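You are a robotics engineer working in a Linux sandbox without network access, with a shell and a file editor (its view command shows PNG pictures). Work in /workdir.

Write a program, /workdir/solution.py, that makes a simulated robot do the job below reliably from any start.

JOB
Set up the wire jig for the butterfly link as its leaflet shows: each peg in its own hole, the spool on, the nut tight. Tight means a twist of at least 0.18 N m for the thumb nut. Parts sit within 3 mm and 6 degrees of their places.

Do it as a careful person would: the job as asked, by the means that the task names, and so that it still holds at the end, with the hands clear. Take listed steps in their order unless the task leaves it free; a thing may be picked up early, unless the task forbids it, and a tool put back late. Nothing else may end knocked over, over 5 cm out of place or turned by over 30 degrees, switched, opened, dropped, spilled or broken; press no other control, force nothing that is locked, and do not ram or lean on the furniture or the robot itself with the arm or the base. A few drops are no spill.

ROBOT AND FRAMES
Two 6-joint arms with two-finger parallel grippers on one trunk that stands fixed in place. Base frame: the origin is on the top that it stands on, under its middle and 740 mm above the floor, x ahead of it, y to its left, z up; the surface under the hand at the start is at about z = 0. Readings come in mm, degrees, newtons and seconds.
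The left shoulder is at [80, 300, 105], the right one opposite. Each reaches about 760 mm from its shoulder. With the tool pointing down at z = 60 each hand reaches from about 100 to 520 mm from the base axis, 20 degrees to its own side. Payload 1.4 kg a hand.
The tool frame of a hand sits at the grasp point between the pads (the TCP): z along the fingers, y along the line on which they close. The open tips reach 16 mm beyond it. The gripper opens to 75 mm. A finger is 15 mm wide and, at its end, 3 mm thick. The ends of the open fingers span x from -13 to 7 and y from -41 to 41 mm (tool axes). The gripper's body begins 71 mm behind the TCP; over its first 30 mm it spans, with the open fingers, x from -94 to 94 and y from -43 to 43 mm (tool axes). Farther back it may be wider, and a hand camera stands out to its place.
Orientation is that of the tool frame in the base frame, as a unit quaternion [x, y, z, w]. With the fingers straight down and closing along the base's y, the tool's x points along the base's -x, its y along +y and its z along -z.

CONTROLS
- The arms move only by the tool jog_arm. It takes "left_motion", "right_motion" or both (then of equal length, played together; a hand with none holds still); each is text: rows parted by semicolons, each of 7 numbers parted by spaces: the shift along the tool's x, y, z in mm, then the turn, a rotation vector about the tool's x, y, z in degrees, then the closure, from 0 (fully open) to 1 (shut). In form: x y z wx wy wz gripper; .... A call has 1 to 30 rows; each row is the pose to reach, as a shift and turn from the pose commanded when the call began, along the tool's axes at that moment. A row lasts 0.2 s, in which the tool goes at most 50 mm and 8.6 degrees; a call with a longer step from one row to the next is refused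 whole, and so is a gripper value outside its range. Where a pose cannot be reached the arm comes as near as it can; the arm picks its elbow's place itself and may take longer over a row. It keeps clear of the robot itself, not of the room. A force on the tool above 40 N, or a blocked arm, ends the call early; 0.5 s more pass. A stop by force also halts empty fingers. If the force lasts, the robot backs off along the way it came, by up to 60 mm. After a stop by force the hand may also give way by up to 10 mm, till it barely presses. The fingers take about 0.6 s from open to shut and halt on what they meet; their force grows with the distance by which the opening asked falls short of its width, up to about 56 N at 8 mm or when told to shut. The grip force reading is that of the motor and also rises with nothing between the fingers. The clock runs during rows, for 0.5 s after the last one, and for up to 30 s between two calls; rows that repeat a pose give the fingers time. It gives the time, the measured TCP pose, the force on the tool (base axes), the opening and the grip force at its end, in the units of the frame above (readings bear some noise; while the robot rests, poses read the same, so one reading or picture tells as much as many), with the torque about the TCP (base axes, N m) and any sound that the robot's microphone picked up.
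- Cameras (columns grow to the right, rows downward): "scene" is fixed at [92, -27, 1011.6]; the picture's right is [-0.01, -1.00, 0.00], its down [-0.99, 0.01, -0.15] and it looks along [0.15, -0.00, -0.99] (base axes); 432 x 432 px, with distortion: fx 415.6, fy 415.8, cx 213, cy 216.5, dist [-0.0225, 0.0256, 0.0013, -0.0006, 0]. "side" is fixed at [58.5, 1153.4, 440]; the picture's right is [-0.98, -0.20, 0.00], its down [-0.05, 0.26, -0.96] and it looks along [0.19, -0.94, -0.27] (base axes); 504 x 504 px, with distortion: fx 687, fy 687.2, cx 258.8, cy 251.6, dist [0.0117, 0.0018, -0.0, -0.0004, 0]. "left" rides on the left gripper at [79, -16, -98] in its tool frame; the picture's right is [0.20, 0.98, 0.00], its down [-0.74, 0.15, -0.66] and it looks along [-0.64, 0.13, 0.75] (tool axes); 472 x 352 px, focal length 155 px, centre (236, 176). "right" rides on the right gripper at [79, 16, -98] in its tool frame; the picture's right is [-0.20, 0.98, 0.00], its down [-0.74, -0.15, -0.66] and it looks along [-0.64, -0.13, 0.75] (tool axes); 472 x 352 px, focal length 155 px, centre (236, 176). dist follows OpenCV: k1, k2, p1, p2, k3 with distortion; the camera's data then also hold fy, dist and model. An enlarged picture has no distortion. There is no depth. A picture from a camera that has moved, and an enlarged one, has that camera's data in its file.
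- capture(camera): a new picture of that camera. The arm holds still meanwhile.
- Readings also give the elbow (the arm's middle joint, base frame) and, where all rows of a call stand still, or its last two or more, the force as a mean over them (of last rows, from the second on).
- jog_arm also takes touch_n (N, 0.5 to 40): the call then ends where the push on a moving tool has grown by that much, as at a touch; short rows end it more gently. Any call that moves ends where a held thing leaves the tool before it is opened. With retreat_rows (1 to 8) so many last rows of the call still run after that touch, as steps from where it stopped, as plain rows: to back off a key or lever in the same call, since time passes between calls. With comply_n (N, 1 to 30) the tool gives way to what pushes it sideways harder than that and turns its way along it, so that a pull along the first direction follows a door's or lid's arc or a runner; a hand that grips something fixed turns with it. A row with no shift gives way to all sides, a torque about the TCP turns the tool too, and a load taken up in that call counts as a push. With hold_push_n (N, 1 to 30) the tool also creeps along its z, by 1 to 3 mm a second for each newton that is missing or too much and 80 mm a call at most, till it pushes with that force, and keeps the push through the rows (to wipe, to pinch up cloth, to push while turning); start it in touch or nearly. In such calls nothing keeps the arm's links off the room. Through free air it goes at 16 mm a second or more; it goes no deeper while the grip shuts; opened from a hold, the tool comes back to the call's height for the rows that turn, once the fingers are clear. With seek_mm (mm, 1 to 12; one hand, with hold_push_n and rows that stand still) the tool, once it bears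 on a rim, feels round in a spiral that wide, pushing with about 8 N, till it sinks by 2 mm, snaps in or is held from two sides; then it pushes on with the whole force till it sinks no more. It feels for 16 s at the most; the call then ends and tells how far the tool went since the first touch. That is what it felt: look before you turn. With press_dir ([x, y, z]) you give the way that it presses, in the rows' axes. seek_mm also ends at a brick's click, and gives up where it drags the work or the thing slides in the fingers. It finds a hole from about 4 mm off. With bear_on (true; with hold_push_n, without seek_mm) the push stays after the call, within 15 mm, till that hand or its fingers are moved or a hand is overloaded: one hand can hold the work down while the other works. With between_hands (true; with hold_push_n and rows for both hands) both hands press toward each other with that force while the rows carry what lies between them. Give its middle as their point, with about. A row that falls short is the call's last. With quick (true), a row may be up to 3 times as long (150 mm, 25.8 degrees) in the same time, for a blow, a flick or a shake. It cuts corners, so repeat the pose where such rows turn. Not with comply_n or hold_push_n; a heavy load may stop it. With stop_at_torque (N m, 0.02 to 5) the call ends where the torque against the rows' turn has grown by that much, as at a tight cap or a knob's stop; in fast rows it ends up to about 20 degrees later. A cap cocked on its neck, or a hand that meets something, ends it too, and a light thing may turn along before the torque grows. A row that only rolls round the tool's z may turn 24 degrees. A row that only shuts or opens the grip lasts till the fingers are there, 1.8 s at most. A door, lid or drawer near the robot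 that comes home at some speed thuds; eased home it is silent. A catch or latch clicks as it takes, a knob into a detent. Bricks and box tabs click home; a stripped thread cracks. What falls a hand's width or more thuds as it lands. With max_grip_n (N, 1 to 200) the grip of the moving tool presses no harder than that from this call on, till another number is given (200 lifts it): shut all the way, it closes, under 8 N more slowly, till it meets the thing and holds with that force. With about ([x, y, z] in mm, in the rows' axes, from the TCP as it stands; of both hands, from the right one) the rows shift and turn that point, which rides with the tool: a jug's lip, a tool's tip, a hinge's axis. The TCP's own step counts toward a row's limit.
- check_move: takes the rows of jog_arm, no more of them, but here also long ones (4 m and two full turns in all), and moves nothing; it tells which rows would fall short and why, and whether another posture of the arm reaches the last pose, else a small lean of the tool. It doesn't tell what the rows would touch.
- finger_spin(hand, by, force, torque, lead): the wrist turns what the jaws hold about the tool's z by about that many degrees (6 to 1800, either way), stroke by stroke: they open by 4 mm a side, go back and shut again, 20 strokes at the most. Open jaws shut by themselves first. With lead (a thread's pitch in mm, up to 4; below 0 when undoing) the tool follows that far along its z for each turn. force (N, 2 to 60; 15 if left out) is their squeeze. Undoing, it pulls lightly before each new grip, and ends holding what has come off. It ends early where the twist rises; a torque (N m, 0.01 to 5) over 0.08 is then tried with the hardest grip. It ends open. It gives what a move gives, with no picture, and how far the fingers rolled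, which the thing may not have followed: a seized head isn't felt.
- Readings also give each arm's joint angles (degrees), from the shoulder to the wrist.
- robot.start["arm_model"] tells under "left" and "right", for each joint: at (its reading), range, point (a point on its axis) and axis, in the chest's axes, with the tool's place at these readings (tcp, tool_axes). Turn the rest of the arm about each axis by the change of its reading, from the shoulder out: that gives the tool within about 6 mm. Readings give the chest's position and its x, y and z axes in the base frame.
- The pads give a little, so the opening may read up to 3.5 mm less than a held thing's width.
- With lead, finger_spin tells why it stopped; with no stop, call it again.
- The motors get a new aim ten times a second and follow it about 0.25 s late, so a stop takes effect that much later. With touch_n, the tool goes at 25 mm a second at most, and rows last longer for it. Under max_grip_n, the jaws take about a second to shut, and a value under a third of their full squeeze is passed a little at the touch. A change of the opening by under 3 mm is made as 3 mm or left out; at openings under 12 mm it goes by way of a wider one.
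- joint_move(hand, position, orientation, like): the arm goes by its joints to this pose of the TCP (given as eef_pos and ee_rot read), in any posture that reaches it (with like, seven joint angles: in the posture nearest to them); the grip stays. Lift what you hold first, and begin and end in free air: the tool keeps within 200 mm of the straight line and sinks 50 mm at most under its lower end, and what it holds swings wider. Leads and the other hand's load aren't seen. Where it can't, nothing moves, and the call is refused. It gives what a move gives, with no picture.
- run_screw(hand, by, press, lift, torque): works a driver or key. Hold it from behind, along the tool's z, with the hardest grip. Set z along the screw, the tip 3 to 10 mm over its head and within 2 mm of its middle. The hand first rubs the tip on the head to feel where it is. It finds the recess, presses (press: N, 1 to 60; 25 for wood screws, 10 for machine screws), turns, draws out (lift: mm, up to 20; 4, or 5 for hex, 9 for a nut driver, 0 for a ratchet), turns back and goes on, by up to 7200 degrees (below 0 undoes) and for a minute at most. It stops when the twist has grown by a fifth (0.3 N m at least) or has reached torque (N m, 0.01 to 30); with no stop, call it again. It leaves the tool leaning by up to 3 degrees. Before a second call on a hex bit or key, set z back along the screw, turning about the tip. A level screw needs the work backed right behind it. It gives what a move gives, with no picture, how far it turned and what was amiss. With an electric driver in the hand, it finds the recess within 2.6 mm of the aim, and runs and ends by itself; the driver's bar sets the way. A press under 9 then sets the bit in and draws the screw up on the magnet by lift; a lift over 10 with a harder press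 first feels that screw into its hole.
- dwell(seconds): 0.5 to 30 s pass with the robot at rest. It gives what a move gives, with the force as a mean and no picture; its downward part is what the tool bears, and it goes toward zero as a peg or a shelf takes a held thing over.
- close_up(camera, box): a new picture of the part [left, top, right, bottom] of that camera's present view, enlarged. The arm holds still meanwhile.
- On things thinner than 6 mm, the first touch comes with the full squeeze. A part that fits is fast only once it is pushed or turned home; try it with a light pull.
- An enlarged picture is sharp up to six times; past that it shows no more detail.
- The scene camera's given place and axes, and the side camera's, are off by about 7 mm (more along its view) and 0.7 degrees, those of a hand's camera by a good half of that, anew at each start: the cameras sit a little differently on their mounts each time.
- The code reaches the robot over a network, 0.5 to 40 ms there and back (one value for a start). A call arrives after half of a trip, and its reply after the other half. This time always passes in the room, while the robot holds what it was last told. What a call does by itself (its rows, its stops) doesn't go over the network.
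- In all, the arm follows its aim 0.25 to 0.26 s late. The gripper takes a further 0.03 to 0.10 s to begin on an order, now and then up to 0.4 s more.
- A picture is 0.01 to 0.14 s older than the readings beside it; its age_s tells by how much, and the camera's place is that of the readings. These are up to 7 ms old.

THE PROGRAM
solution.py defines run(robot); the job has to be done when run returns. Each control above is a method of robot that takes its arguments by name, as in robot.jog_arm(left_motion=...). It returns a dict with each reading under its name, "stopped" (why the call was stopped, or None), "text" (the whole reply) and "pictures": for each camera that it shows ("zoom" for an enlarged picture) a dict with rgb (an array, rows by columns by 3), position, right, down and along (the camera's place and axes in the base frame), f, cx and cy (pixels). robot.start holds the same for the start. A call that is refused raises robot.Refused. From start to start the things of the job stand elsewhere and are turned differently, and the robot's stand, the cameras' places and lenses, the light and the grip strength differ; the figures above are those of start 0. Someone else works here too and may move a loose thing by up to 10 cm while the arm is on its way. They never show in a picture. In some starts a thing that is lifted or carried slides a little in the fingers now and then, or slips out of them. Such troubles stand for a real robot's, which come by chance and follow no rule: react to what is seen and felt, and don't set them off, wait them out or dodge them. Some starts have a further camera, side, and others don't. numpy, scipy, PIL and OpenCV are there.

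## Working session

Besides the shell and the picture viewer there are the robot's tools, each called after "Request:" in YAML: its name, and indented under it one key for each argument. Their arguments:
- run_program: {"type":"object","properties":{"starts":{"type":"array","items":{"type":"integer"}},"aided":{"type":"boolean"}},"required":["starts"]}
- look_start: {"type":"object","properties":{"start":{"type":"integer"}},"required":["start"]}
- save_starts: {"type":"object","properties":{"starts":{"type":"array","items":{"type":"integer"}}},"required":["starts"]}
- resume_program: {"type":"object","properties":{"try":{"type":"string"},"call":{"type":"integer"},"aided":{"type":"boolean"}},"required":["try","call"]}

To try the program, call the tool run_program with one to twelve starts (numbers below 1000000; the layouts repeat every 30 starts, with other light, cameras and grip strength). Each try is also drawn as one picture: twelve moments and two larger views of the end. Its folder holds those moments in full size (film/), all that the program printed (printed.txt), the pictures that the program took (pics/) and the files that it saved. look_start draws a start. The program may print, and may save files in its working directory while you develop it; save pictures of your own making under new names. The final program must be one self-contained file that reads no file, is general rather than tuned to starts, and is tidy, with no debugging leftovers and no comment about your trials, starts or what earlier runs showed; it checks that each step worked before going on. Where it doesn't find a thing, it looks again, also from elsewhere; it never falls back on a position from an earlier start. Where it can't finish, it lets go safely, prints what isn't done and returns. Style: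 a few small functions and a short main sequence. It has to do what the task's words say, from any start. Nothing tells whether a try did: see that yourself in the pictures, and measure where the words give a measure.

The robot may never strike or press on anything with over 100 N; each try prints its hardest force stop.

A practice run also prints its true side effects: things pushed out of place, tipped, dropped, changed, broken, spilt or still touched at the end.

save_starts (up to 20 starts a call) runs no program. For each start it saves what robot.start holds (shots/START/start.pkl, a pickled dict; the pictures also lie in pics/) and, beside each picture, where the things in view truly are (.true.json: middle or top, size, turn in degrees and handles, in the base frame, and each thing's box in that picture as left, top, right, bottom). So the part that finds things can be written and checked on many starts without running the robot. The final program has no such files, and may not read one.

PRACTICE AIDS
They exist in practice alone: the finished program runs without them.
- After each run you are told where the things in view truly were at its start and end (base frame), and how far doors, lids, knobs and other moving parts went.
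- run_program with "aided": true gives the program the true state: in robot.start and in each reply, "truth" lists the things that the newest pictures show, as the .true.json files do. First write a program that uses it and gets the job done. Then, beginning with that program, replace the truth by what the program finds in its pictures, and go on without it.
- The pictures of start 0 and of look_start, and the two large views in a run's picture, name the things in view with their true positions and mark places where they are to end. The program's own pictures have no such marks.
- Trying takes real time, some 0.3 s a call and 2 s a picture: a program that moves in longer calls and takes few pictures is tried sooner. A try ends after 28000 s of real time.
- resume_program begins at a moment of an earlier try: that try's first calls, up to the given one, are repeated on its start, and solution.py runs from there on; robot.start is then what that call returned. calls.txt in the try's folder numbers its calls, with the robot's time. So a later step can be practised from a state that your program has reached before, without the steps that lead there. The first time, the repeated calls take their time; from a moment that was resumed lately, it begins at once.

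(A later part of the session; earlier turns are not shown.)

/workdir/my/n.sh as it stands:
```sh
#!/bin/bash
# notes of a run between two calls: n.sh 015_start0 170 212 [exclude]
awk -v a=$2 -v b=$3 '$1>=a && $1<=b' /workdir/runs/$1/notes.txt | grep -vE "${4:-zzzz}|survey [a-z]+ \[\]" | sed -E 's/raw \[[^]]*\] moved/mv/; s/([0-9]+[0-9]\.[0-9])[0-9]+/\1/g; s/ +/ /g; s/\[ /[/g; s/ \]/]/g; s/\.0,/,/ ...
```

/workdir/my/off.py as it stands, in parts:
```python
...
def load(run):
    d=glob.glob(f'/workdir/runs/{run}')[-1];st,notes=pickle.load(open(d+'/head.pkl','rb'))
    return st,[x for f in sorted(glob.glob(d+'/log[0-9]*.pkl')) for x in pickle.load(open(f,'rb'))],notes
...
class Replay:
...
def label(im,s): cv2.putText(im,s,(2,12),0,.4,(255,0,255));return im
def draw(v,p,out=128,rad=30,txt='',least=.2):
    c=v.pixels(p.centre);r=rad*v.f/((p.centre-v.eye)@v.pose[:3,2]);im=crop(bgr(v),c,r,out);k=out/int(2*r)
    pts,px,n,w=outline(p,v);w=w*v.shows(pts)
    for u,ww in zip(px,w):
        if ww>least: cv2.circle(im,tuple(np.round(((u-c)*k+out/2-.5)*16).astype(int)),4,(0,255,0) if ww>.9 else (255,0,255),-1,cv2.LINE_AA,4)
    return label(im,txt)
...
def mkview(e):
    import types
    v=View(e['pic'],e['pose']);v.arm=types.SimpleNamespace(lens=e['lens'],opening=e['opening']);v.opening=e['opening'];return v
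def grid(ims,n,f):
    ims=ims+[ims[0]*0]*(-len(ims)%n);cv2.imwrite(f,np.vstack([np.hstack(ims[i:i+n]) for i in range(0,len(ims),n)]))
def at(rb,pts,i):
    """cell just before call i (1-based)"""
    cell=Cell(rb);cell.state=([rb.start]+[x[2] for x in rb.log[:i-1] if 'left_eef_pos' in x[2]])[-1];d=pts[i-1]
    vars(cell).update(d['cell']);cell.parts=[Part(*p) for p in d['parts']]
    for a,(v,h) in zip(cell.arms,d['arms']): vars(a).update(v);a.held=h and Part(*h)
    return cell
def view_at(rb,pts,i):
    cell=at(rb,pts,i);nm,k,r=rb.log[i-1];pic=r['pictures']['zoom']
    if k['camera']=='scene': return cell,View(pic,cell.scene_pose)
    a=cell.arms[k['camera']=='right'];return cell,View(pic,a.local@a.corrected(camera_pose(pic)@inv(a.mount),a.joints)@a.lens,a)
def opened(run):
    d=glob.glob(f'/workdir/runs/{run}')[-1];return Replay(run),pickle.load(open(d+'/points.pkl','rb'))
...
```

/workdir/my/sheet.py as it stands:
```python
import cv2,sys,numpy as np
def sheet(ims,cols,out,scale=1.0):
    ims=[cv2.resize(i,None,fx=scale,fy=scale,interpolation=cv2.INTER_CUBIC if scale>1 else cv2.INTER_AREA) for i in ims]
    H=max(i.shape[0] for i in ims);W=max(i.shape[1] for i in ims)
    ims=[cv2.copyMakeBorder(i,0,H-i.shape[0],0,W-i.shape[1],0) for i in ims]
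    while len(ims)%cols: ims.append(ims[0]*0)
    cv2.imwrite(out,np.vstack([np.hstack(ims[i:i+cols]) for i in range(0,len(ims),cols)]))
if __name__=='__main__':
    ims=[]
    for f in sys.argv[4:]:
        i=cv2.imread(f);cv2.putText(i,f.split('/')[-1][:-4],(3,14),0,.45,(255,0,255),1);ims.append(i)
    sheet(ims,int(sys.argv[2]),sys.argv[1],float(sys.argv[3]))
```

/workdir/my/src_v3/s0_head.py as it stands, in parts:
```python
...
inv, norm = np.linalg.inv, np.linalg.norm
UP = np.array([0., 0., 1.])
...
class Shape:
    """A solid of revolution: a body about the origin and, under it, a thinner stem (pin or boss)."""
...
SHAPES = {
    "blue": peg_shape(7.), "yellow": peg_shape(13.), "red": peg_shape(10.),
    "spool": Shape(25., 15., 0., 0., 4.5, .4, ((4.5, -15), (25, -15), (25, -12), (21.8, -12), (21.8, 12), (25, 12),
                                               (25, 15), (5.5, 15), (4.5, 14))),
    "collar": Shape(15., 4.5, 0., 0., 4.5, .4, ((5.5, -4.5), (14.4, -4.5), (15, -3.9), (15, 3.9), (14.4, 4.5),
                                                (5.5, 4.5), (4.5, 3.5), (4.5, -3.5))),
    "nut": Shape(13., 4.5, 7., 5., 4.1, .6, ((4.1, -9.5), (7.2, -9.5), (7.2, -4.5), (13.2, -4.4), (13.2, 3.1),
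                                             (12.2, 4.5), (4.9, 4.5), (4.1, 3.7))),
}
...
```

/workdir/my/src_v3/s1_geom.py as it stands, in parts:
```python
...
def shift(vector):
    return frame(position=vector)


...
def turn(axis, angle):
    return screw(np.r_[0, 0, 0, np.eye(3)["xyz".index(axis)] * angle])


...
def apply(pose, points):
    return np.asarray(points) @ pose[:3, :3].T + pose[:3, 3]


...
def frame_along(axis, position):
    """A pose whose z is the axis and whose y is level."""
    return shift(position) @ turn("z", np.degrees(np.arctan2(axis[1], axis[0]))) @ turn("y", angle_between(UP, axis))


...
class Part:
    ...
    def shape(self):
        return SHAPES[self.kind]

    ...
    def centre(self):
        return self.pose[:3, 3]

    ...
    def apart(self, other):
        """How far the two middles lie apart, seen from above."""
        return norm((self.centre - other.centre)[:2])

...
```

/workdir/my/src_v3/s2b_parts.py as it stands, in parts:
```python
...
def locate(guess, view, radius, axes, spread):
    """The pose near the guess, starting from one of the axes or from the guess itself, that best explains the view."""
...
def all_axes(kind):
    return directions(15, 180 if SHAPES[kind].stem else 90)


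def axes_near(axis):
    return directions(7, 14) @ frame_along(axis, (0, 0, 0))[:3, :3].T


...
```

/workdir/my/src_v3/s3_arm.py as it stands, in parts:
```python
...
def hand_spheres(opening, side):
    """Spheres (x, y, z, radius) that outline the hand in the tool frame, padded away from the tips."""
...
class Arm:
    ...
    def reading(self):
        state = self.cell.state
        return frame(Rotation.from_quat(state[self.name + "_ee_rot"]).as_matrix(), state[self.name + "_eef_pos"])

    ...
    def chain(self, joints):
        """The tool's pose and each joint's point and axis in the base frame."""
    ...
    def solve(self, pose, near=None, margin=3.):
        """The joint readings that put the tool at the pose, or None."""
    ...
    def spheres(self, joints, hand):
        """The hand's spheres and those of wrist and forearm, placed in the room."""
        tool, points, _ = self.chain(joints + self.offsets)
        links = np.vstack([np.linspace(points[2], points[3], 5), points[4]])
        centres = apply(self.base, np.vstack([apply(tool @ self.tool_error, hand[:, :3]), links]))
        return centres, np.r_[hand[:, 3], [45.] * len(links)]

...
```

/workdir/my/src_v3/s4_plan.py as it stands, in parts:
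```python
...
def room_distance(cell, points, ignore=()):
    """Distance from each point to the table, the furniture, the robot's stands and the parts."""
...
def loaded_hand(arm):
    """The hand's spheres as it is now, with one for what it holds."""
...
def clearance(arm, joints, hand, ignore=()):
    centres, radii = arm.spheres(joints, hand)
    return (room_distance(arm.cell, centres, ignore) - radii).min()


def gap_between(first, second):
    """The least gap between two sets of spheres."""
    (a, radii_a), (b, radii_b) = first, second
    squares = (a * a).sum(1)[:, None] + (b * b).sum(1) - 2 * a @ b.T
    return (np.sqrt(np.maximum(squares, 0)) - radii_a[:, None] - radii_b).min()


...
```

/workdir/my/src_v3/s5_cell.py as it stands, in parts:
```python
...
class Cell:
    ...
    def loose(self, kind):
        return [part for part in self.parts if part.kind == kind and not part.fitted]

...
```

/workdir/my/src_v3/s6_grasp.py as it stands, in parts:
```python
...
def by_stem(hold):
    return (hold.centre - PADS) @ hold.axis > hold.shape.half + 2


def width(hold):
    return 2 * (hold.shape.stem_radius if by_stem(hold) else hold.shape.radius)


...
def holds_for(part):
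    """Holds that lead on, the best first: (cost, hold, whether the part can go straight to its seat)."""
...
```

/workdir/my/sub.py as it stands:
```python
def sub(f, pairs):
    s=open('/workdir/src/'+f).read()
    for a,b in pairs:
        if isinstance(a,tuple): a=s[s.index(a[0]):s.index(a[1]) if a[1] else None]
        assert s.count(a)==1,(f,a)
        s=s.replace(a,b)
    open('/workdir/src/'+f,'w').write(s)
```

```bash
cd /workdir && my/n.sh 017_start5 222 352 "down|stroke|jig [0-9]|still|survey [^b]" | cut -c1-150;  my/n.sh 017_start5 538 600 "down|stroke|jig [0-9]|still|survey [^r]" | cut -c1-150; cat > my/t.py <<'E'
exec(open('/workdir/my/off.py').read())
rb,pts=opened('017_start5')
print(rb.log[971][2]['left_opening'])
for run,i in (('017_start5',790),('017_start5',1416),('015_start3',620)):
    rb,pts=opened(run);c=at(rb,pts,i);l,r=c.arms
    print(run,i,l.joints,r.joints,gap_between(l.spheres(l.joints,loaded_hand(l)),r.spheres(r.joints,loaded_hand(r))),clearance(r,r.joints,loaded_hand(r)))
    print(r.chain(r.joints)[1].round(0).tolist(),r.reading[:3,3],l.chain(l.joints)[1].round(0).tolist())
E
python3 my/t.py
```

```text
224 sight blue [230.7 -150.2 7.04] raw 8.91 moved [-0.65 0.18 0.04] tilt 89.9 turned 0.20 score 1.45
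230 sight blue [229.8 -149.3 7.02] raw 7.81 moved [-0.96 0.83 -0.02] tilt 90.0 turned 0.25 score 1.57
231 TROUBLE stopped in row 3 (right hand): the force on the tool changed by as much as was asked; the commanded pose now lies on the row's line,as far
235 jig moved [0.05 0.06 0 0 0 0.]
245 survey blue [([232,-144,7.0],90,0.99)]
269 SEATED blue [7.63 -2.49 20.7] 15.1 0.10
269 plan blue [231.6 -144.1 7.] 90 right cost 17.1 1.13 hold [0.5 0 14.] [-1 0 0.] open 27.0 [2.86 -11.3 128.6 60.2 89.2 -33.4]
272 sight blue [231.7 -148.7 7.] raw 3.62 moved [0.12 -4.63 0.] tilt 90.0 turned 2.99 score 1.23
275 sight blue [231.3 -149.0 6.77] raw 8.19 moved [-0.37 -0.33 -0.23] tilt 90.0 turned 0.14 score 1.35
283 sight blue [230.6 -148.8 6.88] raw 7.51 moved [-0.68 0.27 0.12] tilt 90.0 turned 0.97 score 1.29
283 closing [-0.6 0.24 -0.06] [-1 0.02 -0.]
285 held [-0.28 -0 13.6] mv [-0.18 -0 -0.27] axis [-1 0 0.01] turned 1.10 score 0.85 open 12.8
286 lay [25 110 17.] [1 0 0.] 1.20
287 TROUBLE stopped in row 16 (right hand): the held thing left the tool; the commanded pose is now the measured one
290 jig moved [0 -0 0 0 0 -0.]
300 survey blue [([24,101,17.0],90,1.02)]
324 SEATED blue [7.59 -2.46 20.9] 16.9 0.03
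324 plan blue [23.6 101.0 17.] 90 right cost 11.4 1.51 hold [18.4 0 12.5] [1 -0 -0.] open 19.0 [56.7 32.9 73.7 70.8 89.2 -69.5]
327 sight blue [21.5 100.6 17.] raw 17.1 moved [-2.06 -0.43 0.] tilt 89.9 turned 3.03 score 1.64
333 sight blue [20.6 99.4 17.3] raw 18.5 moved [-0.93 -1.16 0.3] tilt 89.9 turned 0.11 score 1.74
340 sight blue [19.9 99.2 17.6] raw 17.4 moved [-0.74 -0.18 0.36] tilt 89.9 turned 0.04 score 1.90
345 sight blue [21.6 99.9 16.8] raw 18.1 moved [1.74 0.61 -0.82] tilt 89.9 turned 0.35 score 1.88
347 closing [0.08 0.07 -0.29] [1 0 0.]
349 held [17.6 -0.18 11.9] mv [-0.86 -0.18 -0.3] axis [1 -0 -0.] turned 0.47 score 1.68 open 4.70
351 held [17.7 -0.15 11.7] mv [0.07 0.03 -0.13] axis [1 -0 -0.] turned 0.09 score 1.65 open 4.70
351 meeting 0.93 36.5 [-13.2 71.4 137.6] [-0.77 -0.13 0.62] [44.3 -25.3 132.1 23.6 88.7 64.2] [27.7 8.75 112.3 47.4 44.8 100.9]
538 held [-0.51 0.16 11.7] mv [0.07 -0.01 -0.11] axis [-0.18 0 -0.98] turned 0.92 score 0.94 open 18.8
538 gap [0.97 0.25 -0.03] [-1.04 0.6 4.6]
542 SEATED red [0.03 0.38 -0.05] 0.62 1.79
542 plan red [277.9 69.1 19.5] 15 right cost 2.44 1.53 hold [0.5 0 12.] [-0 -0 -1.] open 33.0 [10.8 23.3 86.7 61.6 102.8 63.8]
547 sight red [276.7 65.9 22.2] raw 22.2 moved [-1.23 -3.22 2.76] tilt 45.1 turned 30.6 score 1.17
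547 plan red [276.7 65.9 22.2] 45 right cost 5.74 3.36 hold [4.82 -0 13.8] [0.34 0 -0.94] open 33.0 [16.2 32.5 73 75.3 115.0 70.6]
550 sight red [289.5 58.8 9.31] raw 9.31 moved [12.8 -7.06 -12.9] tilt 49.8 turned 20.6 score 1.19
550 plan red [289.5 58.8 9.31] 50 right cost 9.32 4.21 hold [4.68 0 13.8] [0.5 -0 -0.87] open 28.0 [10.4 27.4 82.6 73.4 108 105.5]
553 sight red [278.2 61.9 19.1] raw 19.1 moved [-11.3 3.07 9.83] tilt 46.2 turned 13.4 score 1.17
553 plan red [278.2 61.9 19.1] 46 right cost 38.4 22.4 hold [3.32 -0 14.8] [-1 -0 0.] open 28.0 [-5.27 28.5 84.9 67.0 43.5 -81.0]
557 sight red [278.6 59.9 20.] raw 16.1 moved [0.41 -2.01 0.86] tilt 0.10 turned 46.1 score 1.34
557 TROUBLE it is not clear how the red lies
560 jig moved [-0.02 0.08 0 0 0 0.01]
570 survey red [([271,68,34.0],0,1.05)]
587 SEATED red [-0.85 -6.31 11.8] 12.4 -0.00
587 plan red [270.8 68.0 33.5] 0 right cost 1.52 0.61 hold [0.5 -0 12.] [-0 0 -1.] open 33.0 [10.4 34.9 67.0 75.7 89.2 4.15]
592 sight red [277.0 65.8 16.8] raw 16.8 moved [6.2 -2.17 -16.6] tilt 0.09 turned 0.09 score 1.43
592 plan red [277.0 65.8 16.8] 0 right cost 2.22 1.31 hold [0.5 0 12.] [-0 -0 -1.] open 33.0 [4.59 29.4 79.4 68.9 89.1 58.4]
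595 sight red [276.9 65.5 17.5] raw 17.5 moved [-0.15 -0.38 0.71] tilt 0.13 turned 0.19 score 1.24
598 sight red [276.2 65.4 17.1] raw 18.2 moved [-0.73 -0.06 -0.42] tilt 0.09 turned 0.21 score 1.20
22.7
017_start5 790 [-55.8 -35.6 107.2  81.3  89.3  -0.7] [88.6 28.8 76.3 71.9 88.5  9.6] 45.39549180633216 22.39001606611783
[[60.0, -300.0, 64.0], [60.0, -280.0, 105.0], [63.0, -153.0, 336.0], [70.0, 99.0, 331.0], [71.0, 143.0, 259.0], [69.0, 105.0, 221.0]] [57.  68.8 88.3] [[60.0, 300.0, 64.0], [71.0, 317.0, 105.0], [-15.0, 189.0, 320.0], [105.0, 366.0, 454.0], [143.0, 423.0, 406.0], [133.0, 407.0, 357.0]]
017_start5 1416 [-54.6 -34.7 108.8  79.4  89.2   0.1] [ 43.2 -54.  130.4  76.7  88.8  -2. ] 357.55076930688114 26.85888852857923
[[60.0, -300.0, 64.0], [74.0, -286.0, 105.0], [-81.0, -432.0, 260.0], [82.0, -279.0, 376.0], [132.0, -232.0, 328.0], [118.0, -245.0, 279.0]] [ 131.4 -230.2  141.9] [[60.0, 300.0, 64.0], [72.0, 316.0, 105.0], [-16.0, 194.0, 322.0], [111.0, 372.0, 447.0], [151.0, 428.0, 398.0], [140.0, 412.0, 349.0]]
015_start3 620 [-54.2 -34.6 107.2  80.1  90.7   0.2] [ 89.2  23.1  85.5  56.4 124.4  65.2] 36.28143802710608 30.392487924810837
[[60.0, -300.0, 64.0], [60.0, -280.0, 105.0], [62.0, -176.0, 348.0], [65.0, 75.0, 327.0], [66.0, 132.0, 265.0], [86.0, 101.0, 227.0]] [126.8 116.3  95.4] [[60.0, 300.0, 64.0], [72.0, 316.0, 105.0], [-16.0, 195.0, 322.0], [110.0, 370.0, 453.0], [151.0, 426.0, 405.0], [139.0, 411.0, 356.0]]
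```

```bash
cd /workdir && cat > my/show.py <<'E'
# show.py run i j k ... -> my/a.png (pictures of those calls)
exec(open('/workdir/my/off.py').read())
rb=Replay(sys.argv[1]);ims=[];S=int(os.environ.get('S',240))
for i in map(int,sys.argv[2:]):
    nm,k,r=rb.log[i-1];im=r['pictures']['zoom']['rgb'][...,::-1];h,w=im.shape[:2];im=im[:,(w-h)//2:(w+h)//2]
    ims.append(label(cv2.resize((255*(im/255.)**.75).astype(np.uint8),(S,S),interpolation=cv2.INTER_AREA),str(i)))
grid(ims,min(len(ims),960//S),'my/a.png')
E
python3 my/show.py 017_start5 547 550 553 557 592 595 598 230; my/n.sh 017_start5 598 625 "down|stroke|jig [0-9]|still|survey [^r]" | cut -c1-150
```

```text
598 sight red [276.2 65.4 17.1] raw 18.2 moved [-0.73 -0.06 -0.42] tilt 0.09 turned 0.21 score 1.20
603 sight red [274.5 65.7 15.9] raw 16.8 moved [-1.65 0.29 -1.18] tilt 0.11 turned 0.02 score 1.08
604 closing [0.32 0.12 0.17] [-0.01 0.01 -1.]
606 held [-2.47 0.16 12.0] mv [-3.29 0.16 -0.15] axis [0.54 -0.05 -0.84] turned 32.9 score 0.83 open 19.1
609 held [-0.14 -0.15 13.0] mv [2.33 -0.3 1.06] axis [0 0 -1.] turned 32.2 score 1.08 open 19.0
611 held [-0.02 -0.15 12.9] mv [0.12 -0.01 -0.11] axis [0.01 -0 -1.] turned 0.16 score 1.11 open 19.0
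```

View /workdir/my/a.png

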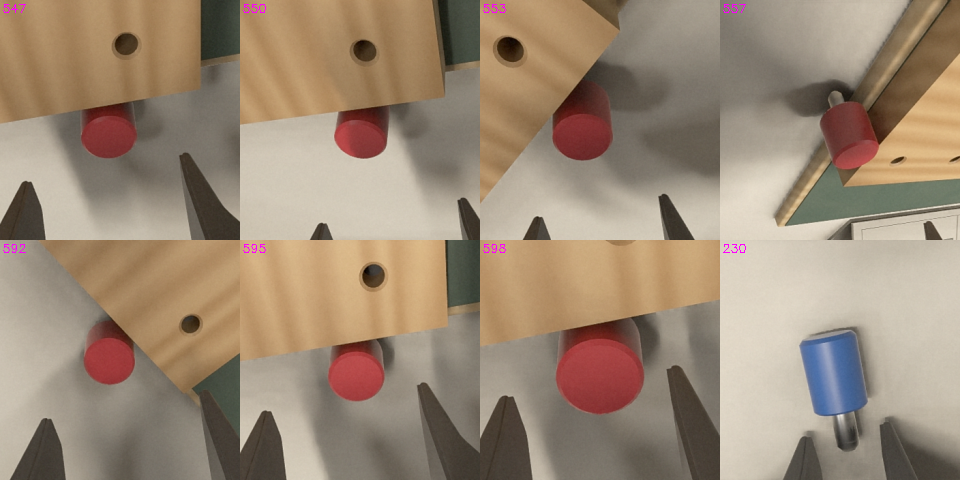

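```bash
cd /workdir && my/n.sh 017_start13 60 82 "down|stroke|jig [0-9]|still" | cut -c1-200; my/n.sh 017_start13 205 365 "down|stroke|jig [0-9]|survey [^b]|jig moved" | cut -c1-170;  my/n.sh 017_start13 1175 1300 "down|stroke|jig [0-9]|survey [^b]|jig moved" | cut -c1-170; echo; my/n.sh 017_start16 60 82 "down|stroke|jig [0-9]|still" | cut -c1-200; my/n.sh 017_start16 200 290 "down|stroke|jig [0-9]|survey [^b]|jig moved" | cut -c1-170
```

```text
63 survey spool [([-160,66,25.0],0,1.61),([503,-132,25.0],90,0.94),([123,-14,35.0],90,0.63),([123,6,35.0],90,0.6)]
66 survey yellow [([304,-53,20.0],0,1.32),([-109,185,30.0],0,1.3),([-166,-90,30.0],0,0.96)]
70 survey nut [([-170,-87,20.0],0,1.36),([151,91,39.0],75,0.41),([242,91,38.0],60,0.31),([225,91,39.0],75,0.29)]
74 survey collar [([-13,19,43.0],90,0.37),([-264,64,11.0],30,0.92),([-28,-289,15.0],90,0.65),([282,-303,16.0],75,0.62)]
74 plan blue [105.6 -78.6 30.] 0 right cost 0.99 0.15 hold [0.5 0 12.] [-0 -0 -1.] open 27.0 [55.2 13.4 98.5 64.3 89.5 5.22]
77 sight blue [106.7 -81.0 30.] raw 31.2 moved [1.14 -2.48 0.] tilt 0.05 turned 0.05 score 1.70
80 sight blue [108.0 -80.9 29.6] raw 29.2 moved [1.3 0.13 -0.38] tilt 0.09 turned 0.04 score 1.81
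209 held [-0.45 -0.34 12.1] mv [-0.04 -0.14 0.01] axis [-0.01 -0.04 -1.] turned 1.63 score 0.72 open 12.5
209 gap [-0.45 -0.28 -0.77] [0.17 -1.13 6.6]
213 SEATED blue [-0.13 0.1 -0.26] 0.31 1.40
213 plan blue [118.7 -41.1 25.5] 45 left cost 4.63 2.19 hold [4.85 0 13.8] [0.34 0 -0.94] open 27.0 [59.6 21.5 89.7 43.0 84.5 -12.5]
219 sight blue [109.7 -44.4 31.] raw 24.2 moved [-9.02 -3.28 5.5] tilt 65.9 turned 22.3 score 0.82
219 TROUBLE the blue is not where it was
223 still [np.float64(1.79),np.float64(1.78),np.float64(1.81)]
233 survey blue [([119,-41,26.0],45,0.95),([71,77,20.0],165,0.56)]
257 SEATED blue [-6.71 -5.8 9.35] 13.0 -0.12
257 plan blue [118.8 -41.1 25.5] 45 left cost 6.62 4.19 hold [4.85 -0 13.8] [0.34 0 -0.94] open 27.0 [59.6 21.5 89.6 43.0 84.5 -12.5]
262 sight blue [115.6 -44.0 28.] raw 23.5 moved [-3.18 -2.94 2.5] tilt 48.8 turned 4.80 score 1.05
267 sight blue [115.5 -45.1 27.3] raw 22.9 moved [-0.09 -1.09 -0.7] tilt 57.9 turned 9.37 score 0.77
267 TROUBLE the blue is not where it was
273 still [np.float64(1.79),np.float64(1.78),np.float64(1.8)]
282 survey blue [([119,-41,26.0],45,0.95)]
306 SEATED blue [-0.38 -0.26 18.8] 0.84 -0.22
306 plan blue [118.8 -41.1 25.5] 45 right cost 7.45 4.15 hold [-3.14 -0 14.] [-0.64 -0 -0.77] open 27.0 [60.5 9.97 105 58.3 100.4 -34.1]
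309 sight blue [119.2 -42.0 22.] raw 22.8 moved [0.47 -0.94 -3.5] tilt 59.8 turned 16.0 score 0.89
309 plan blue [119.2 -42.0 22.] 60 left cost 13.8 10.7 hold [4.88 0 13.8] [0.5 0 -0.87] open 22.0 [70.2 10.5 111.6 21.5 98.8 -35.8]
315 sight blue [118.7 -41.9 23.1] raw 23.1 moved [-0.53 0.13 1.18] tilt 58.4 turned 7.97 score 0.68
315 TROUBLE the blue is not where it was
319 still [np.float64(1.79),np.float64(1.78),np.float64(1.8)]
329 survey blue [([119,-41,26.0],45,0.95),([77,72,30.0],0,0.54)]
353 SEATED blue [-0.81 -0.54 6.58] 0.97 -0.19
1175 TWISTS 0.31 [0,0.27,0.24,0.24,0.19,0.16,0.08,0,-0.03,-0.07,-0.07,-0.02,0.06,0.12,0.31,0.29,0.33,0.37]
1180 still [np.float64(1.77),np.float64(1.78),np.float64(1.79),np.float64(1.75),np.float64(1.74),np.float64(1.8),np.float64(1.82),np.float64(0.65),np.float64(-0.0),np.flo
1189 survey blue [([118,-38,17.0],90,0.98)]
1242 survey blue [([19,-8,46.0],30,0.89)]
1242 plan blue [18.8 -8.45 46.] 30 left cost 2.51 1.54 hold [0.5 0 12.] [-0 -0 -1.] open 27.0 [45.6 -0.18 113.4 35.6 86.1 7.51]
1245 sight blue [33.6 -0.35 40.5] raw 45.1 moved [14.8 8.1 -5.5] tilt 56.6 turned 28.4 score 1.06
1245 plan blue [33.6 -0.35 40.5] 57 right cost 4.80 1.26 hold [0.5 0 12.] [-0.64 0 -0.77] open 27.0 [66.9 32.3 74.1 74.3 105.5 -72.3]
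1250 sight blue [33.7 -1.27 37.] raw 38.7 moved [0.07 -0.92 -3.5] tilt 0.18 turned 56.6 score 1.68
1250 plan blue [33.7 -1.27 37.] 0 left cost 2.12 1.32 hold [0.5 -0 12.] [-0 -0 -1.] open 27.0 [51.7 32.0 71.2 75.3 90.0 -17.3]
1256 sight blue [31.6 -0.11 37.] raw 36.2 moved [-2.07 1.16 0.] tilt 0.16 turned 0.05 score 1.61
1260 sight blue [31.4 -0.38 36.8] raw 36.6 moved [-0.17 -0.28 -0.18] tilt 0.14 turned 0.03 score 1.51
1262 sight blue [31.5 -0.77 36.7] raw 36.7 moved [0.04 -0.39 -0.1] tilt 0.16 turned 0.03 score 1.42
1262 closing [0.18 -0.65 0.66] [-0 -0 -1.]
1264 held [-0.21 0.37 11.4] mv [-0.89 0.37 -1.21] axis [0 -0 -1.] turned 0.17 score 0.66 open 12.5
1267 held [-0.05 0.32 11.2] mv [0.15 -0.05 -0.21] axis [-0.01 0 -1.] turned 0.68 score 0.79 open 12.5
1286 held [0 0.37 11.1] mv [0.06 0.06 -0.06] axis [-0.01 0.01 -1.] turned 0.51 score 0.67 open 12.9
1286 gap [0.53 0.58 -0.67] [2.05 1.18 10.7]
1290 SEATED blue [-0.01 0.01 -0.08] 0.71 1.56
1294 still [np.float64(-0.26),np.float64(1.78),np.float64(1.79),np.float64(1.74),np.float64(1.75),np.float64(1.8),np.float64(1.83),np.float64(0.62),np.float64(-0.01),np.f

61 survey spool [([-112,110,25.0],0,1.55),([-71,-247,15.0],0,0.89),([271,-218,25.0],90,0.58),([181,-270,28.0],75,0.51)]
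64 survey yellow [([34,187,30.0],0,1.32),([332,-20,20.0],0,1.29),([-260,-65,20.0],0,0.53)]
68 survey nut [([-262,-63,12.0],45,1.09),([215,-40,38.0],90,0.39),([205,-40,38.0],90,0.38),([-115,-90,20.0],0,0.4)]
72 survey collar [([-114,-89,14.0],0,1.55),([-102,-231,15.0],90,0.91),([-67,-196,15.0],90,0.95),([-46,-200,15.0],90,0.83)]
72 plan blue [58.5 -110.5 20.] 0 right cost 0.63 0.07 hold [0.5 0 12.] [-0 -0 -1.] open 27.0 [65.3 2.45 113.3 62.5 90.8 4.12]
75 sight blue [58.2 -113.2 20.] raw 18.1 moved [-0.28 -2.68 0.] tilt 0.06 turned 0.06 score 1.54
79 sight blue [59.0 -113.1 19.8] raw 21.2 moved [0.77 0.17 -0.19] tilt 0.06 turned 0.03 score 1.61
205 sight blue [4.37 37.8 135.3] raw 136.4 moved [0.64 -0.54 -0.45] tilt 45.8 turned 0.83 score 1.55
207 closing [-0.48 0.73 0.3] [0.02 0 -1.]
209 held [-0.98 0.13 11.9] mv [-1 0.13 -0.31] axis [0 0.01 -1.] turned 1.02 score 0.80 open 12.7
214 held [-1.03 0.19 12.1] mv [-0.06 0.06 0.14] axis [-0.01 0.01 -1.] turned 0.60 score 0.74 open 12.7
234 held [-1.05 0.19 12.0] mv [-0.02 -0 -0.11] axis [0 0 -1.] turned 0.64 score 0.72 open 12.7
234 gap [0.87 0.8 -1.49] [0.73 -0.38 9.2]
238 SEATED blue [-0.08 0.25 1.] 0.52 1.71
238 plan blue [320.1 7.44 10.] 165 right cost 11.3 0.79 hold [-1.75 0 25.4] [-0.26 -0 0.97] open 19.0 [5.2 9.9 105.0 64.2 98.4 -10.]
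243 sight blue [322.2 0.63 7.] raw 3.76 moved [2.14 -6.81 -3.] tilt 89.9 turned 82.1 score 1.34
243 plan blue [322.2 0.63 7.] 90 right cost 11.5 2.42 hold [18.4 0 12.5] [1 0 -0.] open 19.0 [9.95 -2.2 120.9 59.4 90.5 -98.1]
246 sight blue [343.4 10.4 -3.66] raw -3.66 moved [21.2 9.82 -10.6] tilt 39.8 turned 50.1 score 0.95
246 TROUBLE no way to take the blue
252 still [np.float64(1.8),np.float64(1.8),np.float64(1.8)]
261 survey blue [([411,20,7.0],90,0.94)]
285 SEATED blue [-4.03 -1.66 19.2] 13.9 -0.18
285 TROUBLE no way to take the blue
288 still [np.float64(1.81),np.float64(1.79),np.float64(1.81)]
```

```bash
cd /workdir && S=192 python3 my/show.py 017_start13 219 262 267 309 315 353 1180 1242 1245 1294; cp my/a.png my/b.png; S=192 python3 my/show.py 017_start16 243 246 258 261; python3 -c "
import cv2,numpy as np
a=cv2.imread('/workdir/my/a.png');b=cv2.imread('/workdir/my/b.png');a=np.pad(a,((0,0),(0,b.shape[1]-a.shape[1]),(0,0)));cv2.imwrite('/workdir/my/a.png',np.vstack([b,a]))"; my/n.sh 017_start13 353 420 "down|stroke|jig [0-9]|survey [^b]|jig moved" | cut -c1-170; grep -E "^(1180|1294) still" runs/017_start13/notes.txt; tail -8 runs/017_start13/notes.txt | cut -c1-250; tail -3 runs/017_start13/printed.txt
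```

```text
353 SEATED blue [-0.81 -0.54 6.58] 0.97 -0.19
407 survey blue [([-24,-18,37.0],75,0.92)]
407 plan blue [-24.1 -17.6 37.] 75 left cost 4.52 1.42 hold [1.91 -0 13.4] [0.5 -0 -0.87] open 27.0 [47.6 -21.1 138.7 16.2 92.5 1.7]
410 sight blue [-22.2 -19.1 37.] raw 35.8 moved [1.89 -1.46 0.] tilt 0.08 turned 74.9 score 1.57
410 plan blue [-22.2 -19.1 37.] 0 left cost 1.96 0.85 hold [0.5 -0 12.] [-0 0 -1.] open 27.0 [45.8 19.4 89.6 69.6 89.8 6.85]
413 sight blue [-23.0 -19.0 37.] raw 35.3 moved [-0.82 0 0.] tilt 0.14 turned 0.21 score 1.76
416 sight blue [-22.9 -19.5 36.7] raw 36.9 moved [0.12 -0.48 -0.21] tilt 0.13 turned 0.02 score 1.71
419 sight blue [-22.8 -19.7 36.7] raw 37.0 moved [0.13 -0.14 -0.03] tilt 0.09 turned 0.06 score 1.51
419 closing [0.1 -0.67 0.62] [-0 0 -1.]
1180 still [np.float64(1.77), np.float64(1.78), np.float64(1.79), np.float64(1.75), np.float64(1.74), np.float64(1.8), np.float64(1.82), np.float64(0.65), np.float64(-0.0), np.float64(0.0)]
1294 still [np.float64(-0.26), np.float64(1.78), np.float64(1.79), np.float64(1.74), np.float64(1.75), np.float64(1.8), np.float64(1.83), np.float64(0.62), np.float64(-0.01), np.float64(0.0), np.float64(1.78)]
1399 jig moved [-0.01  0.05  0.    0.    0.   -0.  ]
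1400 still [np.float64(1.78), np.float64(1.8), np.float64(1.74), np.float64(1.75), np.float64(1.81), np.float64(1.84), np.float64(0.64), np.float64(-0.02), np.float64(0.0), np.float64(-0.28), np.float64(1.76)]
1409 survey blue [([118.0, -38.0, 17.0], 90, 0.97)]
1409 survey red []
1409 survey spool []
1409 survey yellow []
1409 survey nut []
1409 survey collar []
red: the red is not where it was
red: stopped in row 5 (right hand): the held thing left the tool; the commanded pose is now the measured one
Not fitted: blue
```

View /workdir/my/a.png

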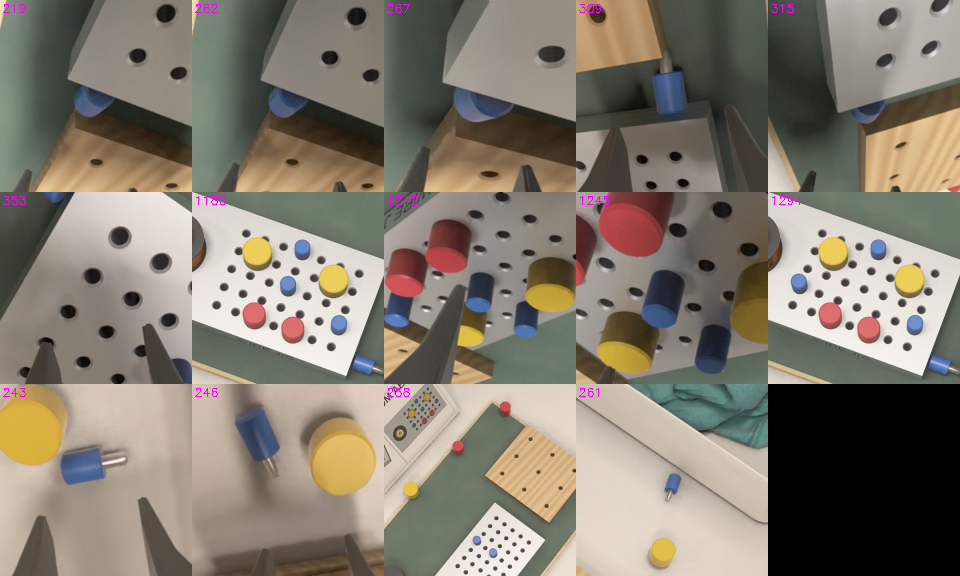

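```bash
cd /workdir && cat my/t15.py; cat > my/t.py <<'E'
exec(open('/workdir/my/off.py').read())
for s in range(20):
    th={}
    for f in glob.glob(f'shots/{s}/pics/*.true.json'):
        for t in json.load(open(f))['things']: th[t['name'],tuple(t['centre'])]=t
    T=list(th.values());g=lambda n:[t for t in T if t['name']==n]
    if g('wire jig'): j=g('wire jig')[0];F=shift([*j['centre'][:2],0])@turn('z',j['yaw'])
    elif g('green project board'): j=g('green project board')[0];F=shift([*j['centre'][:2],0])@turn('z',j['yaw'])@shift([-8,-50,0])
    else: continue
    print(s,[(t['name'][:12],apply(inv(F),t['centre']).round().astype(int).tolist(),round(t['yaw']-j['yaw']),[int(x) for x in t['size']]) for t in T if any(w in t['name'] for w in('basket','shirt','cone'))][:4])
rb,pts=opened('017_start16');c=at(rb,pts,285);p=c.loose('blue')[0];print(p.centre,p.axis)
E
python3 my/t.py | cut -c1-250
```

```text
exec(open('/workdir/my/off.py').read())
for s,kind in [(4,'collar'),(16,'nut'),(5,'nut'),(9,'collar'),(9,'nut'),(3,'nut'),(14,'nut'),(12,'nut')]:
    if s==5:
        rb,pts=opened('015_start5');cell=at(rb,pts,197);p=cell.loose('nut')[0];p.pose=shift([*p.centre[:2],4.5])@turn('x',180)
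    else:
        cell=nominal(s);cell.parts=pickle.load(open(f'my/parts_{s}.pkl','rb'));p=cell.loose(kind)[0]
    S=SEATS;k=[x.kind for x in S].index(kind);cell.parts=S[:k]+[q for q in cell.parts if q.kind in [x.kind for x in S[k:]]]
    print(s,kind,p.centre,p.axis,[a.foot for a in cell.arms],cell.base[:3,3])
    t=time.time()
    try:
        q,st=plan_grasp(cell,[p],S[k]);st.arm.held=st.hold;cell.parts.remove(p);print(time.time()-t,'seat cost',seat_stance(st.arm,S[k],st.hold).cost)
        put,rest,s2=plan_rest(st.arm);print('rest',put.centre,put.tilt,s2.cost)
    except Trouble as e: print(e)
    print(time.time()-t)Traceback (most recent call last):
  File "/workdir/my/t.py", line 10, in <module>
    print(s,[(t['name'][:12],apply(inv(F),t['centre']).round().astype(int).tolist(),round(t['yaw']-j['yaw']),[int(x) for x in t['size']]) for t in T if any(w in t['name'] for w in('basket','shirt','cone'))][:4])
                                                                                          ~^^^^^^^
KeyError: 'yaw'
```

```bash
cd /workdir && sed -i "s/round(t\['yaw'\]-j\['yaw'\])/round(t.get('yaw',0)-j['yaw'])/" my/t.py; python3 my/t.py | cut -c1-250
```

```text
Traceback (most recent call last):
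  File "/workdir/my/t.py", line 10, in <module>
    print(s,[(t['name'][:12],apply(inv(F),t['centre']).round().astype(int).tolist(),round(t.get('yaw',0)-j['yaw']),[int(x) for x in t['size']]) for t in T if any(w in t['name'] for w in('basket','shirt','cone'))][:4])
                                                                                                                                    ~^^^^^^^^
KeyError: 'size'
```

```bash
cd /workdir && sed -i "s/t\['size'\]/t.get('size',[])/" my/t.py; python3 my/t.py | cut -c1-220
```

```text
0 [('teal t-shirt', [550, 46, 36], 94, []), ('white basket', [552, 56, 43], 90, [300, 240, 85]), ('short white ', [382, 366, 28], 0, [34, 34, 55]), ('tall white r', [337, 395, 40], 0, [34, 34, 80])]
1 [('short brown ', [-305, 368, 28], 0, [34, 34, 55]), ('teal t-shirt', [551, 42, 36], 86, []), ('white basket', [553, 51, 43], 90, [300, 240, 85]), ('short beige ', [-414, 368, 28], 0, [34, 34, 55])]
2 [('short white ', [381, 367, 28], 0, [34, 34, 55]), ('teal t-shirt', [550, 49, 36], 98, []), ('white basket', [553, 59, 43], 90, [300, 240, 85]), ('tall white r', [336, 397, 40], 0, [34, 34, 80])]
3 [('short brown ', [-305, 367, 28], 0, [34, 34, 55]), ('tall brown r', [-350, 398, 40], 0, [34, 34, 80]), ('teal t-shirt', [549, 41, 36], 76, [])]
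6 [('teal t-shirt', [550, 44, 36], 84, []), ('white basket', [553, 54, 43], 90, [300, 240, 85]), ('short brown ', [-307, 365, 28], 0, [34, 34, 55])]
7 [('teal t-shirt', [550, 42, 36], 88, []), ('white basket', [553, 52, 43], 90, [300, 240, 85]), ('short brown ', [-305, 367, 28], 0, [34, 34, 55]), ('short white ', [385, 363, 28], 0, [34, 34, 55])]
8 [('teal t-shirt', [550, 46, 36], 90, []), ('white basket', [553, 55, 43], 90, [300, 240, 85]), ('short brown ', [-307, 365, 28], 0, [34, 34, 55]), ('short white ', [383, 365, 28], 0, [34, 34, 55])]
9 [('teal t-shirt', [550, 44, 36], 89, []), ('white basket', [553, 53, 43], 90, [300, 240, 85])]
10 [('short brown ', [-310, 363, 28], 0, [34, 34, 55]), ('short beige ', [-420, 363, 28], 0, [34, 34, 55]), ('tall brown r', [-355, 393, 40], 0, [34, 34, 80])]
13 [('teal t-shirt', [549, 50, 36], 84, []), ('white basket', [552, 60, 43], 90, [300, 240, 85]), ('short brown ', [-310, 363, 28], 0, [34, 34, 55])]
14 [('teal t-shirt', [550, 44, 36], 93, []), ('white basket', [553, 53, 43], 90, [300, 240, 85]), ('short white ', [384, 364, 28], 0, [34, 34, 55]), ('short grey r', [494, 363, 28], 0, [34, 34, 55])]
15 [('teal t-shirt', [549, 47, 36], 100, []), ('white basket', [553, 57, 43], 90, [300, 240, 85]), ('short white ', [382, 366, 28], 0, [34, 34, 55])]
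17 [('short brown ', [-309, 363, 28], 0, [34, 34, 55]), ('teal t-shirt', [550, 51, 36], 79, []), ('white basket', [553, 59, 43], 90, [300, 240, 85])]
19 [('short white ', [381, 367, 28], 0, [34, 34, 55]), ('tall white r', [335, 397, 40], 0, [34, 34, 80]), ('teal t-shirt', [549, 48, 36], 103, [])]
[411.11  20.17   7.  ] [0.97 0.26 0.  ]
```

```bash
cd /workdir && cat > my/t.py <<'E'
exec(open('/workdir/my/off.py').read())
rb,pts=opened('017_start16');c=at(rb,pts,285);p=c.loose('blue')[0];print(p.centre,p.axis,[(q.kind,q.centre.round()) for q in c.parts if q.apart(p)<120])
a=c.arms[1]
for cost,h,d in holds_for(p):
    for angle in range(0,360,15):
        pose=p.pose@turn('z',angle)@inv(h.pose)
        if pose[2,2]<-.6 and abs(pose[2,1])<.1:
            hand=hand_spheres(width(h)+8,-1);g=room_distance(c,apply(pose,hand[:,:3]),[p])-hand[:,3]
            print(round(cost,1),by_stem(h),pose[:3,2],pose[:3,0],round(g.min(),1),hand[g.argmin()],a.solve(pose))
E
python3 my/t.py | cut -c1-220
```

```text
[411.11  20.17   7.  ] [0.97 0.26 0.  ] [('blue', array([411.,  20.,   7.])), ('yellow', array([332., -20.,  20.]))]
2.4 False [-0.74 -0.2  -0.64] [-0.62 -0.17  0.77] -82.1 [ -43.    0. -105.   36.] None
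8.0 True [-0. -0. -1.] [ 0.97  0.26 -0.  ] 3.5 [  7. -10.  16.   0.] None
8.8 True [ 0.25  0.07 -0.97] [0.93 0.25 0.26] 1.6 [-5. -7. 16.  0.] None
9.5 True [ 0.48  0.13 -0.87] [0.84 0.22 0.5 ] -11.0 [-49.12  22.   -32.     2.88] None
10.2 True [ 0.68  0.18 -0.71] [0.68 0.18 0.71] -23.8 [-97.    -7.   -50.     3.96] [  14.22    7.18  146.4    10.56  133.68 -112.74]
16.0 False [ 0.  0. -1.] [-0.97 -0.26 -0.  ] -43.7 [-49.12 -26.   -32.     2.88] [-22.4   21.65 102.44  54.4   90.91  36.39]
16.0 False [-0. -0. -1.] [ 0.97  0.26 -0.  ] -9.5 [ -2.  38. -73.  16.] None
16.6 False [ 0.17  0.04 -0.98] [-0.95 -0.25 -0.17] -35.5 [-49.12 -26.   -32.     2.88] [-18.96  14.61 110.96  45.49  97.62  39.4 ]
16.6 False [-0.17 -0.04 -0.98] [-0.95 -0.25  0.17] -50.6 [-62.83 -11.   -40.     3.36] [-25.28  29.44  93.48  63.66  85.06  33.09]
16.6 False [-0.17 -0.04 -0.98] [ 0.95  0.25 -0.17] -19.9 [ -2.  38. -73.  16.] None
16.6 False [ 0.17  0.04 -0.98] [0.95 0.25 0.17] 2.1 [ -5. -11.  16.   0.] None
17.2 False [ 0.33  0.09 -0.94] [-0.91 -0.24 -0.34] -26.2 [-49.12 -26.   -32.     2.88] [-14.95   8.53 119.06  36.8  105.22  42.07]
17.2 False [-0.33 -0.09 -0.94] [-0.91 -0.24  0.34] -52.3 [-82. -38. -73.  16.] [-27.63  37.89  84.06  73.37  80.    29.53]
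17.2 False [-0.33 -0.09 -0.94] [ 0.91  0.24 -0.34] -29.9 [  93.   16. -108.   23.] None
17.2 False [ 0.33  0.09 -0.94] [0.91 0.24 0.34] 1.4 [ -5. -11.  16.   0.] None
17.8 False [ 0.48  0.13 -0.87] [-0.84 -0.22 -0.5 ] -17.3 [-54.1  -28.   -40.     3.36] [-10.42   3.68 126.7   28.1  113.71  44.32]
17.8 False [-0.48 -0.13 -0.87] [-0.84 -0.22  0.5 ] -58.1 [-55. -38. -73.  16.] [-29.51  46.89  74.12  83.58  75.67  25.72]
17.8 False [-0.48 -0.13 -0.87] [ 0.84  0.22 -0.5 ] -53.3 [  93.   16. -108.   23.] None
17.8 False [ 0.48  0.13 -0.87] [0.84 0.22 0.5 ] -7.3 [-62.83  11.   -40.     3.36] None
18.4 False [ 0.62  0.17 -0.77] [-0.74 -0.2  -0.64] -10.8 [-62.83 -28.   -40.     3.36] [ -5.5    0.39 133.88  18.97 122.99  45.95]
18.4 False [-0.62 -0.17 -0.77] [ 0.74  0.2  -0.64] -62.5 [  93.   16. -108.   23.] None
```

```bash
cd /workdir && cat > my/t.py <<'E'
exec(open('/workdir/my/sub.py').read())
sub('s0_head.py',[("""((4.1, -9.5), (7.2, -9.5), (7.2, -4.5), (13.2, -4.4), (13.2, 3.1),
                                             (12.2, 4.5), (4.9, 4.5), (4.1, 3.7))),""","""((4.1, -9.5), (7.2, -9.5), (7.2, -4.5), (12.2, -4.4), (13.2, -3.1),
                                             (13.2, 3.1), (12.2, 4.5), (4.9, 4.5), (4.1, 3.7))),""")])
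E
python3 my/t.py; cat > my/t21.py <<'E'
# nut orientation test on recorded hand views
exec(open('/workdir/my/off.py').read())
import re
if not os.path.exists('my/nuts.pkl'):
    E=[]
    for run in sorted(glob.glob('runs/01[57]*')):
        run=run[5:];rb,pts=opened(run)
        for i,n in rb.notes:
            if n.startswith('sight nut') and not(run=='017_start5' and i>1240):
                c=np.array(re.findall(r'\[([^]]*)\]',n)[0].split(),float);cell,v=view_at(rb,pts,i)
                E.append(dict(run=run,i=i,c=c,pic=rb.log[i-1][2]['pictures']['zoom'],pose=v.pose,lens=v.arm.lens,opening=v.opening))
    pickle.dump(E,open('my/nuts.pkl','wb'))
E=pickle.load(open('my/nuts.pkl','rb'));ims=[]
for e in E:
    v=mkview(e);out=[]
    A=all_axes('nut')
    for ax in (A[A[:,2]>0],A[A[:,2]<0][::-1]):
        p=locate(Part('nut',frame_along(ax[0],e['c'])),v,9,ax,[4]*3+[6]*3);p=locate(p,v,3,axes_near(p.axis),[3,3,3,5,5,5]);out.append(p)
    q=locate(Part('nut',shift(e['c'])),v,20,A,[6]*6)
    print(e['run'],e['i'],' | '.join(f'{p.tilt:4.0f} {p.score:.2f}' for p in out+[q]))
    if e['run']=='017_start5' and e['i'] in(790,913,1014,1023): ims+=[draw(v,p,240,20) for p in out]
grid(ims,4,'my/a.png')
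E
python3 my/t21.py | paste - - 
```

```text
015_start0 1132    2 1.60 |  178 1.09 |    2 1.58	015_start0 1136    1 1.62 |  178 1.19 |    2 1.62
015_start0 1143    2 1.59 |  177 1.14 |    2 1.58	015_start1 712    1 1.63 |  176 1.19 |    1 1.63
015_start1 716    1 1.65 |  178 1.23 |    1 1.67	015_start1 720    2 1.68 |  177 1.36 |    3 1.69
015_start2 788    4 1.57 |  179 1.17 |    3 1.56	015_start2 791    3 1.61 |  176 1.15 |    2 1.59
015_start2 794    2 1.57 |  178 1.25 |    2 1.59	015_start3 620   56 1.85 |  124 1.50 |   55 1.75
015_start3 625   58 2.02 |  119 1.43 |   59 1.70	015_start3 634   58 1.84 |  114 1.30 |   59 1.68
015_start3 658    2 1.83 |  179 1.41 |    2 1.80	015_start3 663    2 1.75 |  176 1.42 |    2 1.70
015_start3 669    4 1.80 |  176 1.52 |    4 1.76	015_start6 926    2 1.83 |  178 1.35 |    2 1.77
015_start6 929    2 1.87 |  178 1.25 |    2 1.88	015_start6 933    4 1.72 |  176 1.27 |    1 1.64
015_start7 501    1 1.72 |  178 1.14 |    1 1.69	015_start7 504    4 1.69 |  176 1.19 |    1 1.66
015_start7 508    4 1.68 |  176 1.26 |    1 1.62	015_start9 706   45 1.45 |  113 0.83 |   85 1.07
015_start9 709   45 1.56 |  178 1.00 |   42 1.43	015_start9 714   46 1.71 |  180 1.16 |   46 1.49
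015_start9 717   46 1.76 |  139 1.33 |   42 1.49	017_start13 1039    3 1.50 |  143 1.10 |    2 1.50
017_start13 1042    1 1.61 |  176 1.20 |    1 1.62	017_start13 1045    1 1.55 |  176 1.18 |    4 1.51
017_start5 790    1 1.64 |  175 1.59 |    1 1.63	017_start5 797    1 1.66 |  180 1.55 |    1 1.66
017_start5 808    1 1.65 |  175 1.56 |    1 1.65	017_start5 840    1 1.56 |  175 1.74 |  176 1.73
017_start5 847    1 1.58 |  175 1.75 |  176 1.75	017_start5 858    1 1.57 |  175 1.75 |  176 1.76
017_start5 913   10 1.73 |  167 1.76 |    6 1.70	017_start5 959    3 1.35 |  178 1.49 |  178 1.38
017_start5 963    1 1.00 |  179 1.42 |  180 1.41	017_start5 970    4 0.86 |  179 1.32 |  179 1.30
017_start5 1014    1 1.62 |  178 1.76 |  178 1.75	017_start5 1018    0 1.61 |  176 1.77 |  176 1.79
017_start5 1023    2 1.55 |  176 1.94 |  176 1.89	017_start5 1072    2 1.17 |  177 1.12 |    2 1.17
017_start5 1077    2 0.96 |  176 0.87 |    2 0.88	017_start5 1086    1 0.87 |  174 0.80 |    2 0.87
017_start5 1130    2 1.64 |  178 1.68 |    1 1.62	017_start5 1134    3 1.69 |  176 1.75 |  177 1.74
017_start5 1141    1 1.66 |  175 1.85 |  176 1.80	
```

View /workdir/my/a.png

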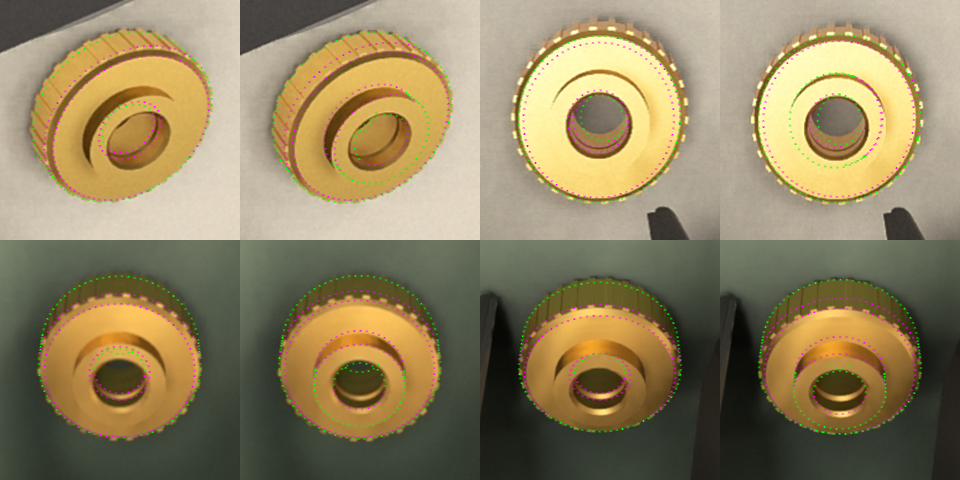

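```bash
cd /workdir && cat > my/t22.py <<'E'
exec(open('/workdir/my/off.py').read())
E=pickle.load(open('my/nuts.pkl','rb'))
def test(prof,cc=.6,show=False):
    SHAPES['nut']=Shape(13.,4.5,7.,5.,4.1,cc,prof);D=[];ims=[]
    for e in E:
        if e['run']!='017_start5' and e['i']%2: continue
        v=mkview(e);out=[];A=all_axes('nut');flat=not(e['run'][-1] in '9' or e['i'] in(620,625,634))
        if not flat: continue
        for ax in (axes_near(UP),axes_near(-UP)):
            p=locate(Part('nut',frame_along(ax[0],e['c'])),v,3,ax[:7],[3,3,3,5,5,5]);out.append(p)
        D.append((e['run']=='017_start5',out[0].score,out[1].score,out[0].tilt,180-out[1].tilt))
        if e['run']=='017_start5' and e['i'] in(790,913,959,1023): ims+=[draw(v,out[1],240,17)]
    D=np.array(D);d=D[:,2]-D[:,1];t=D[:,0]>0
    print('up',d[~t].max().round(2),D[~t,1].mean().round(2),D[~t,3].mean().round(1),'inv',np.sort(d[t])[:7],D[t,2].mean().round(2),D[t,4].mean().round(1));return ims
ims=[]
for rb,zb,rc,zc in ((7,9.5,12.2,3.1),(7,9.5,12,3.6),(7,9.,12,3.6),(7,9.5,11.8,3.5)):
    ims+=test(((4.9,-zb),(rb,-zb),(rb,-4.5),(rc,-4.45),(13.2,-zc),(13.2,zc),(rc,4.5),(4.9,4.5),(4.1,3.7),(4.1,.8-zb)))
grid(ims[4:12],4,'my/a.png')
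E
time python3 my/t22.py
```

```text
up -0.35 1.64 2.1 inv [0.02 0.02 0.05 0.07 0.09 0.16 0.17] 1.67 3.2
up -0.37 1.77 1.1 inv [-0.1  -0.1  -0.08 -0.07 -0.03  0.02  0.02] 1.63 2.5
up -0.39 1.78 0.9 inv [-0.05 -0.05 -0.02  0.03  0.03  0.04  0.05] 1.65 1.8
up -0.29 1.67 0.9 inv [-0.1  -0.05 -0.04 -0.02 -0.02 -0.01  0.03] 1.6 2.7
real	0m43.961s
user	0m43.612s
sys	0m0.472s
```

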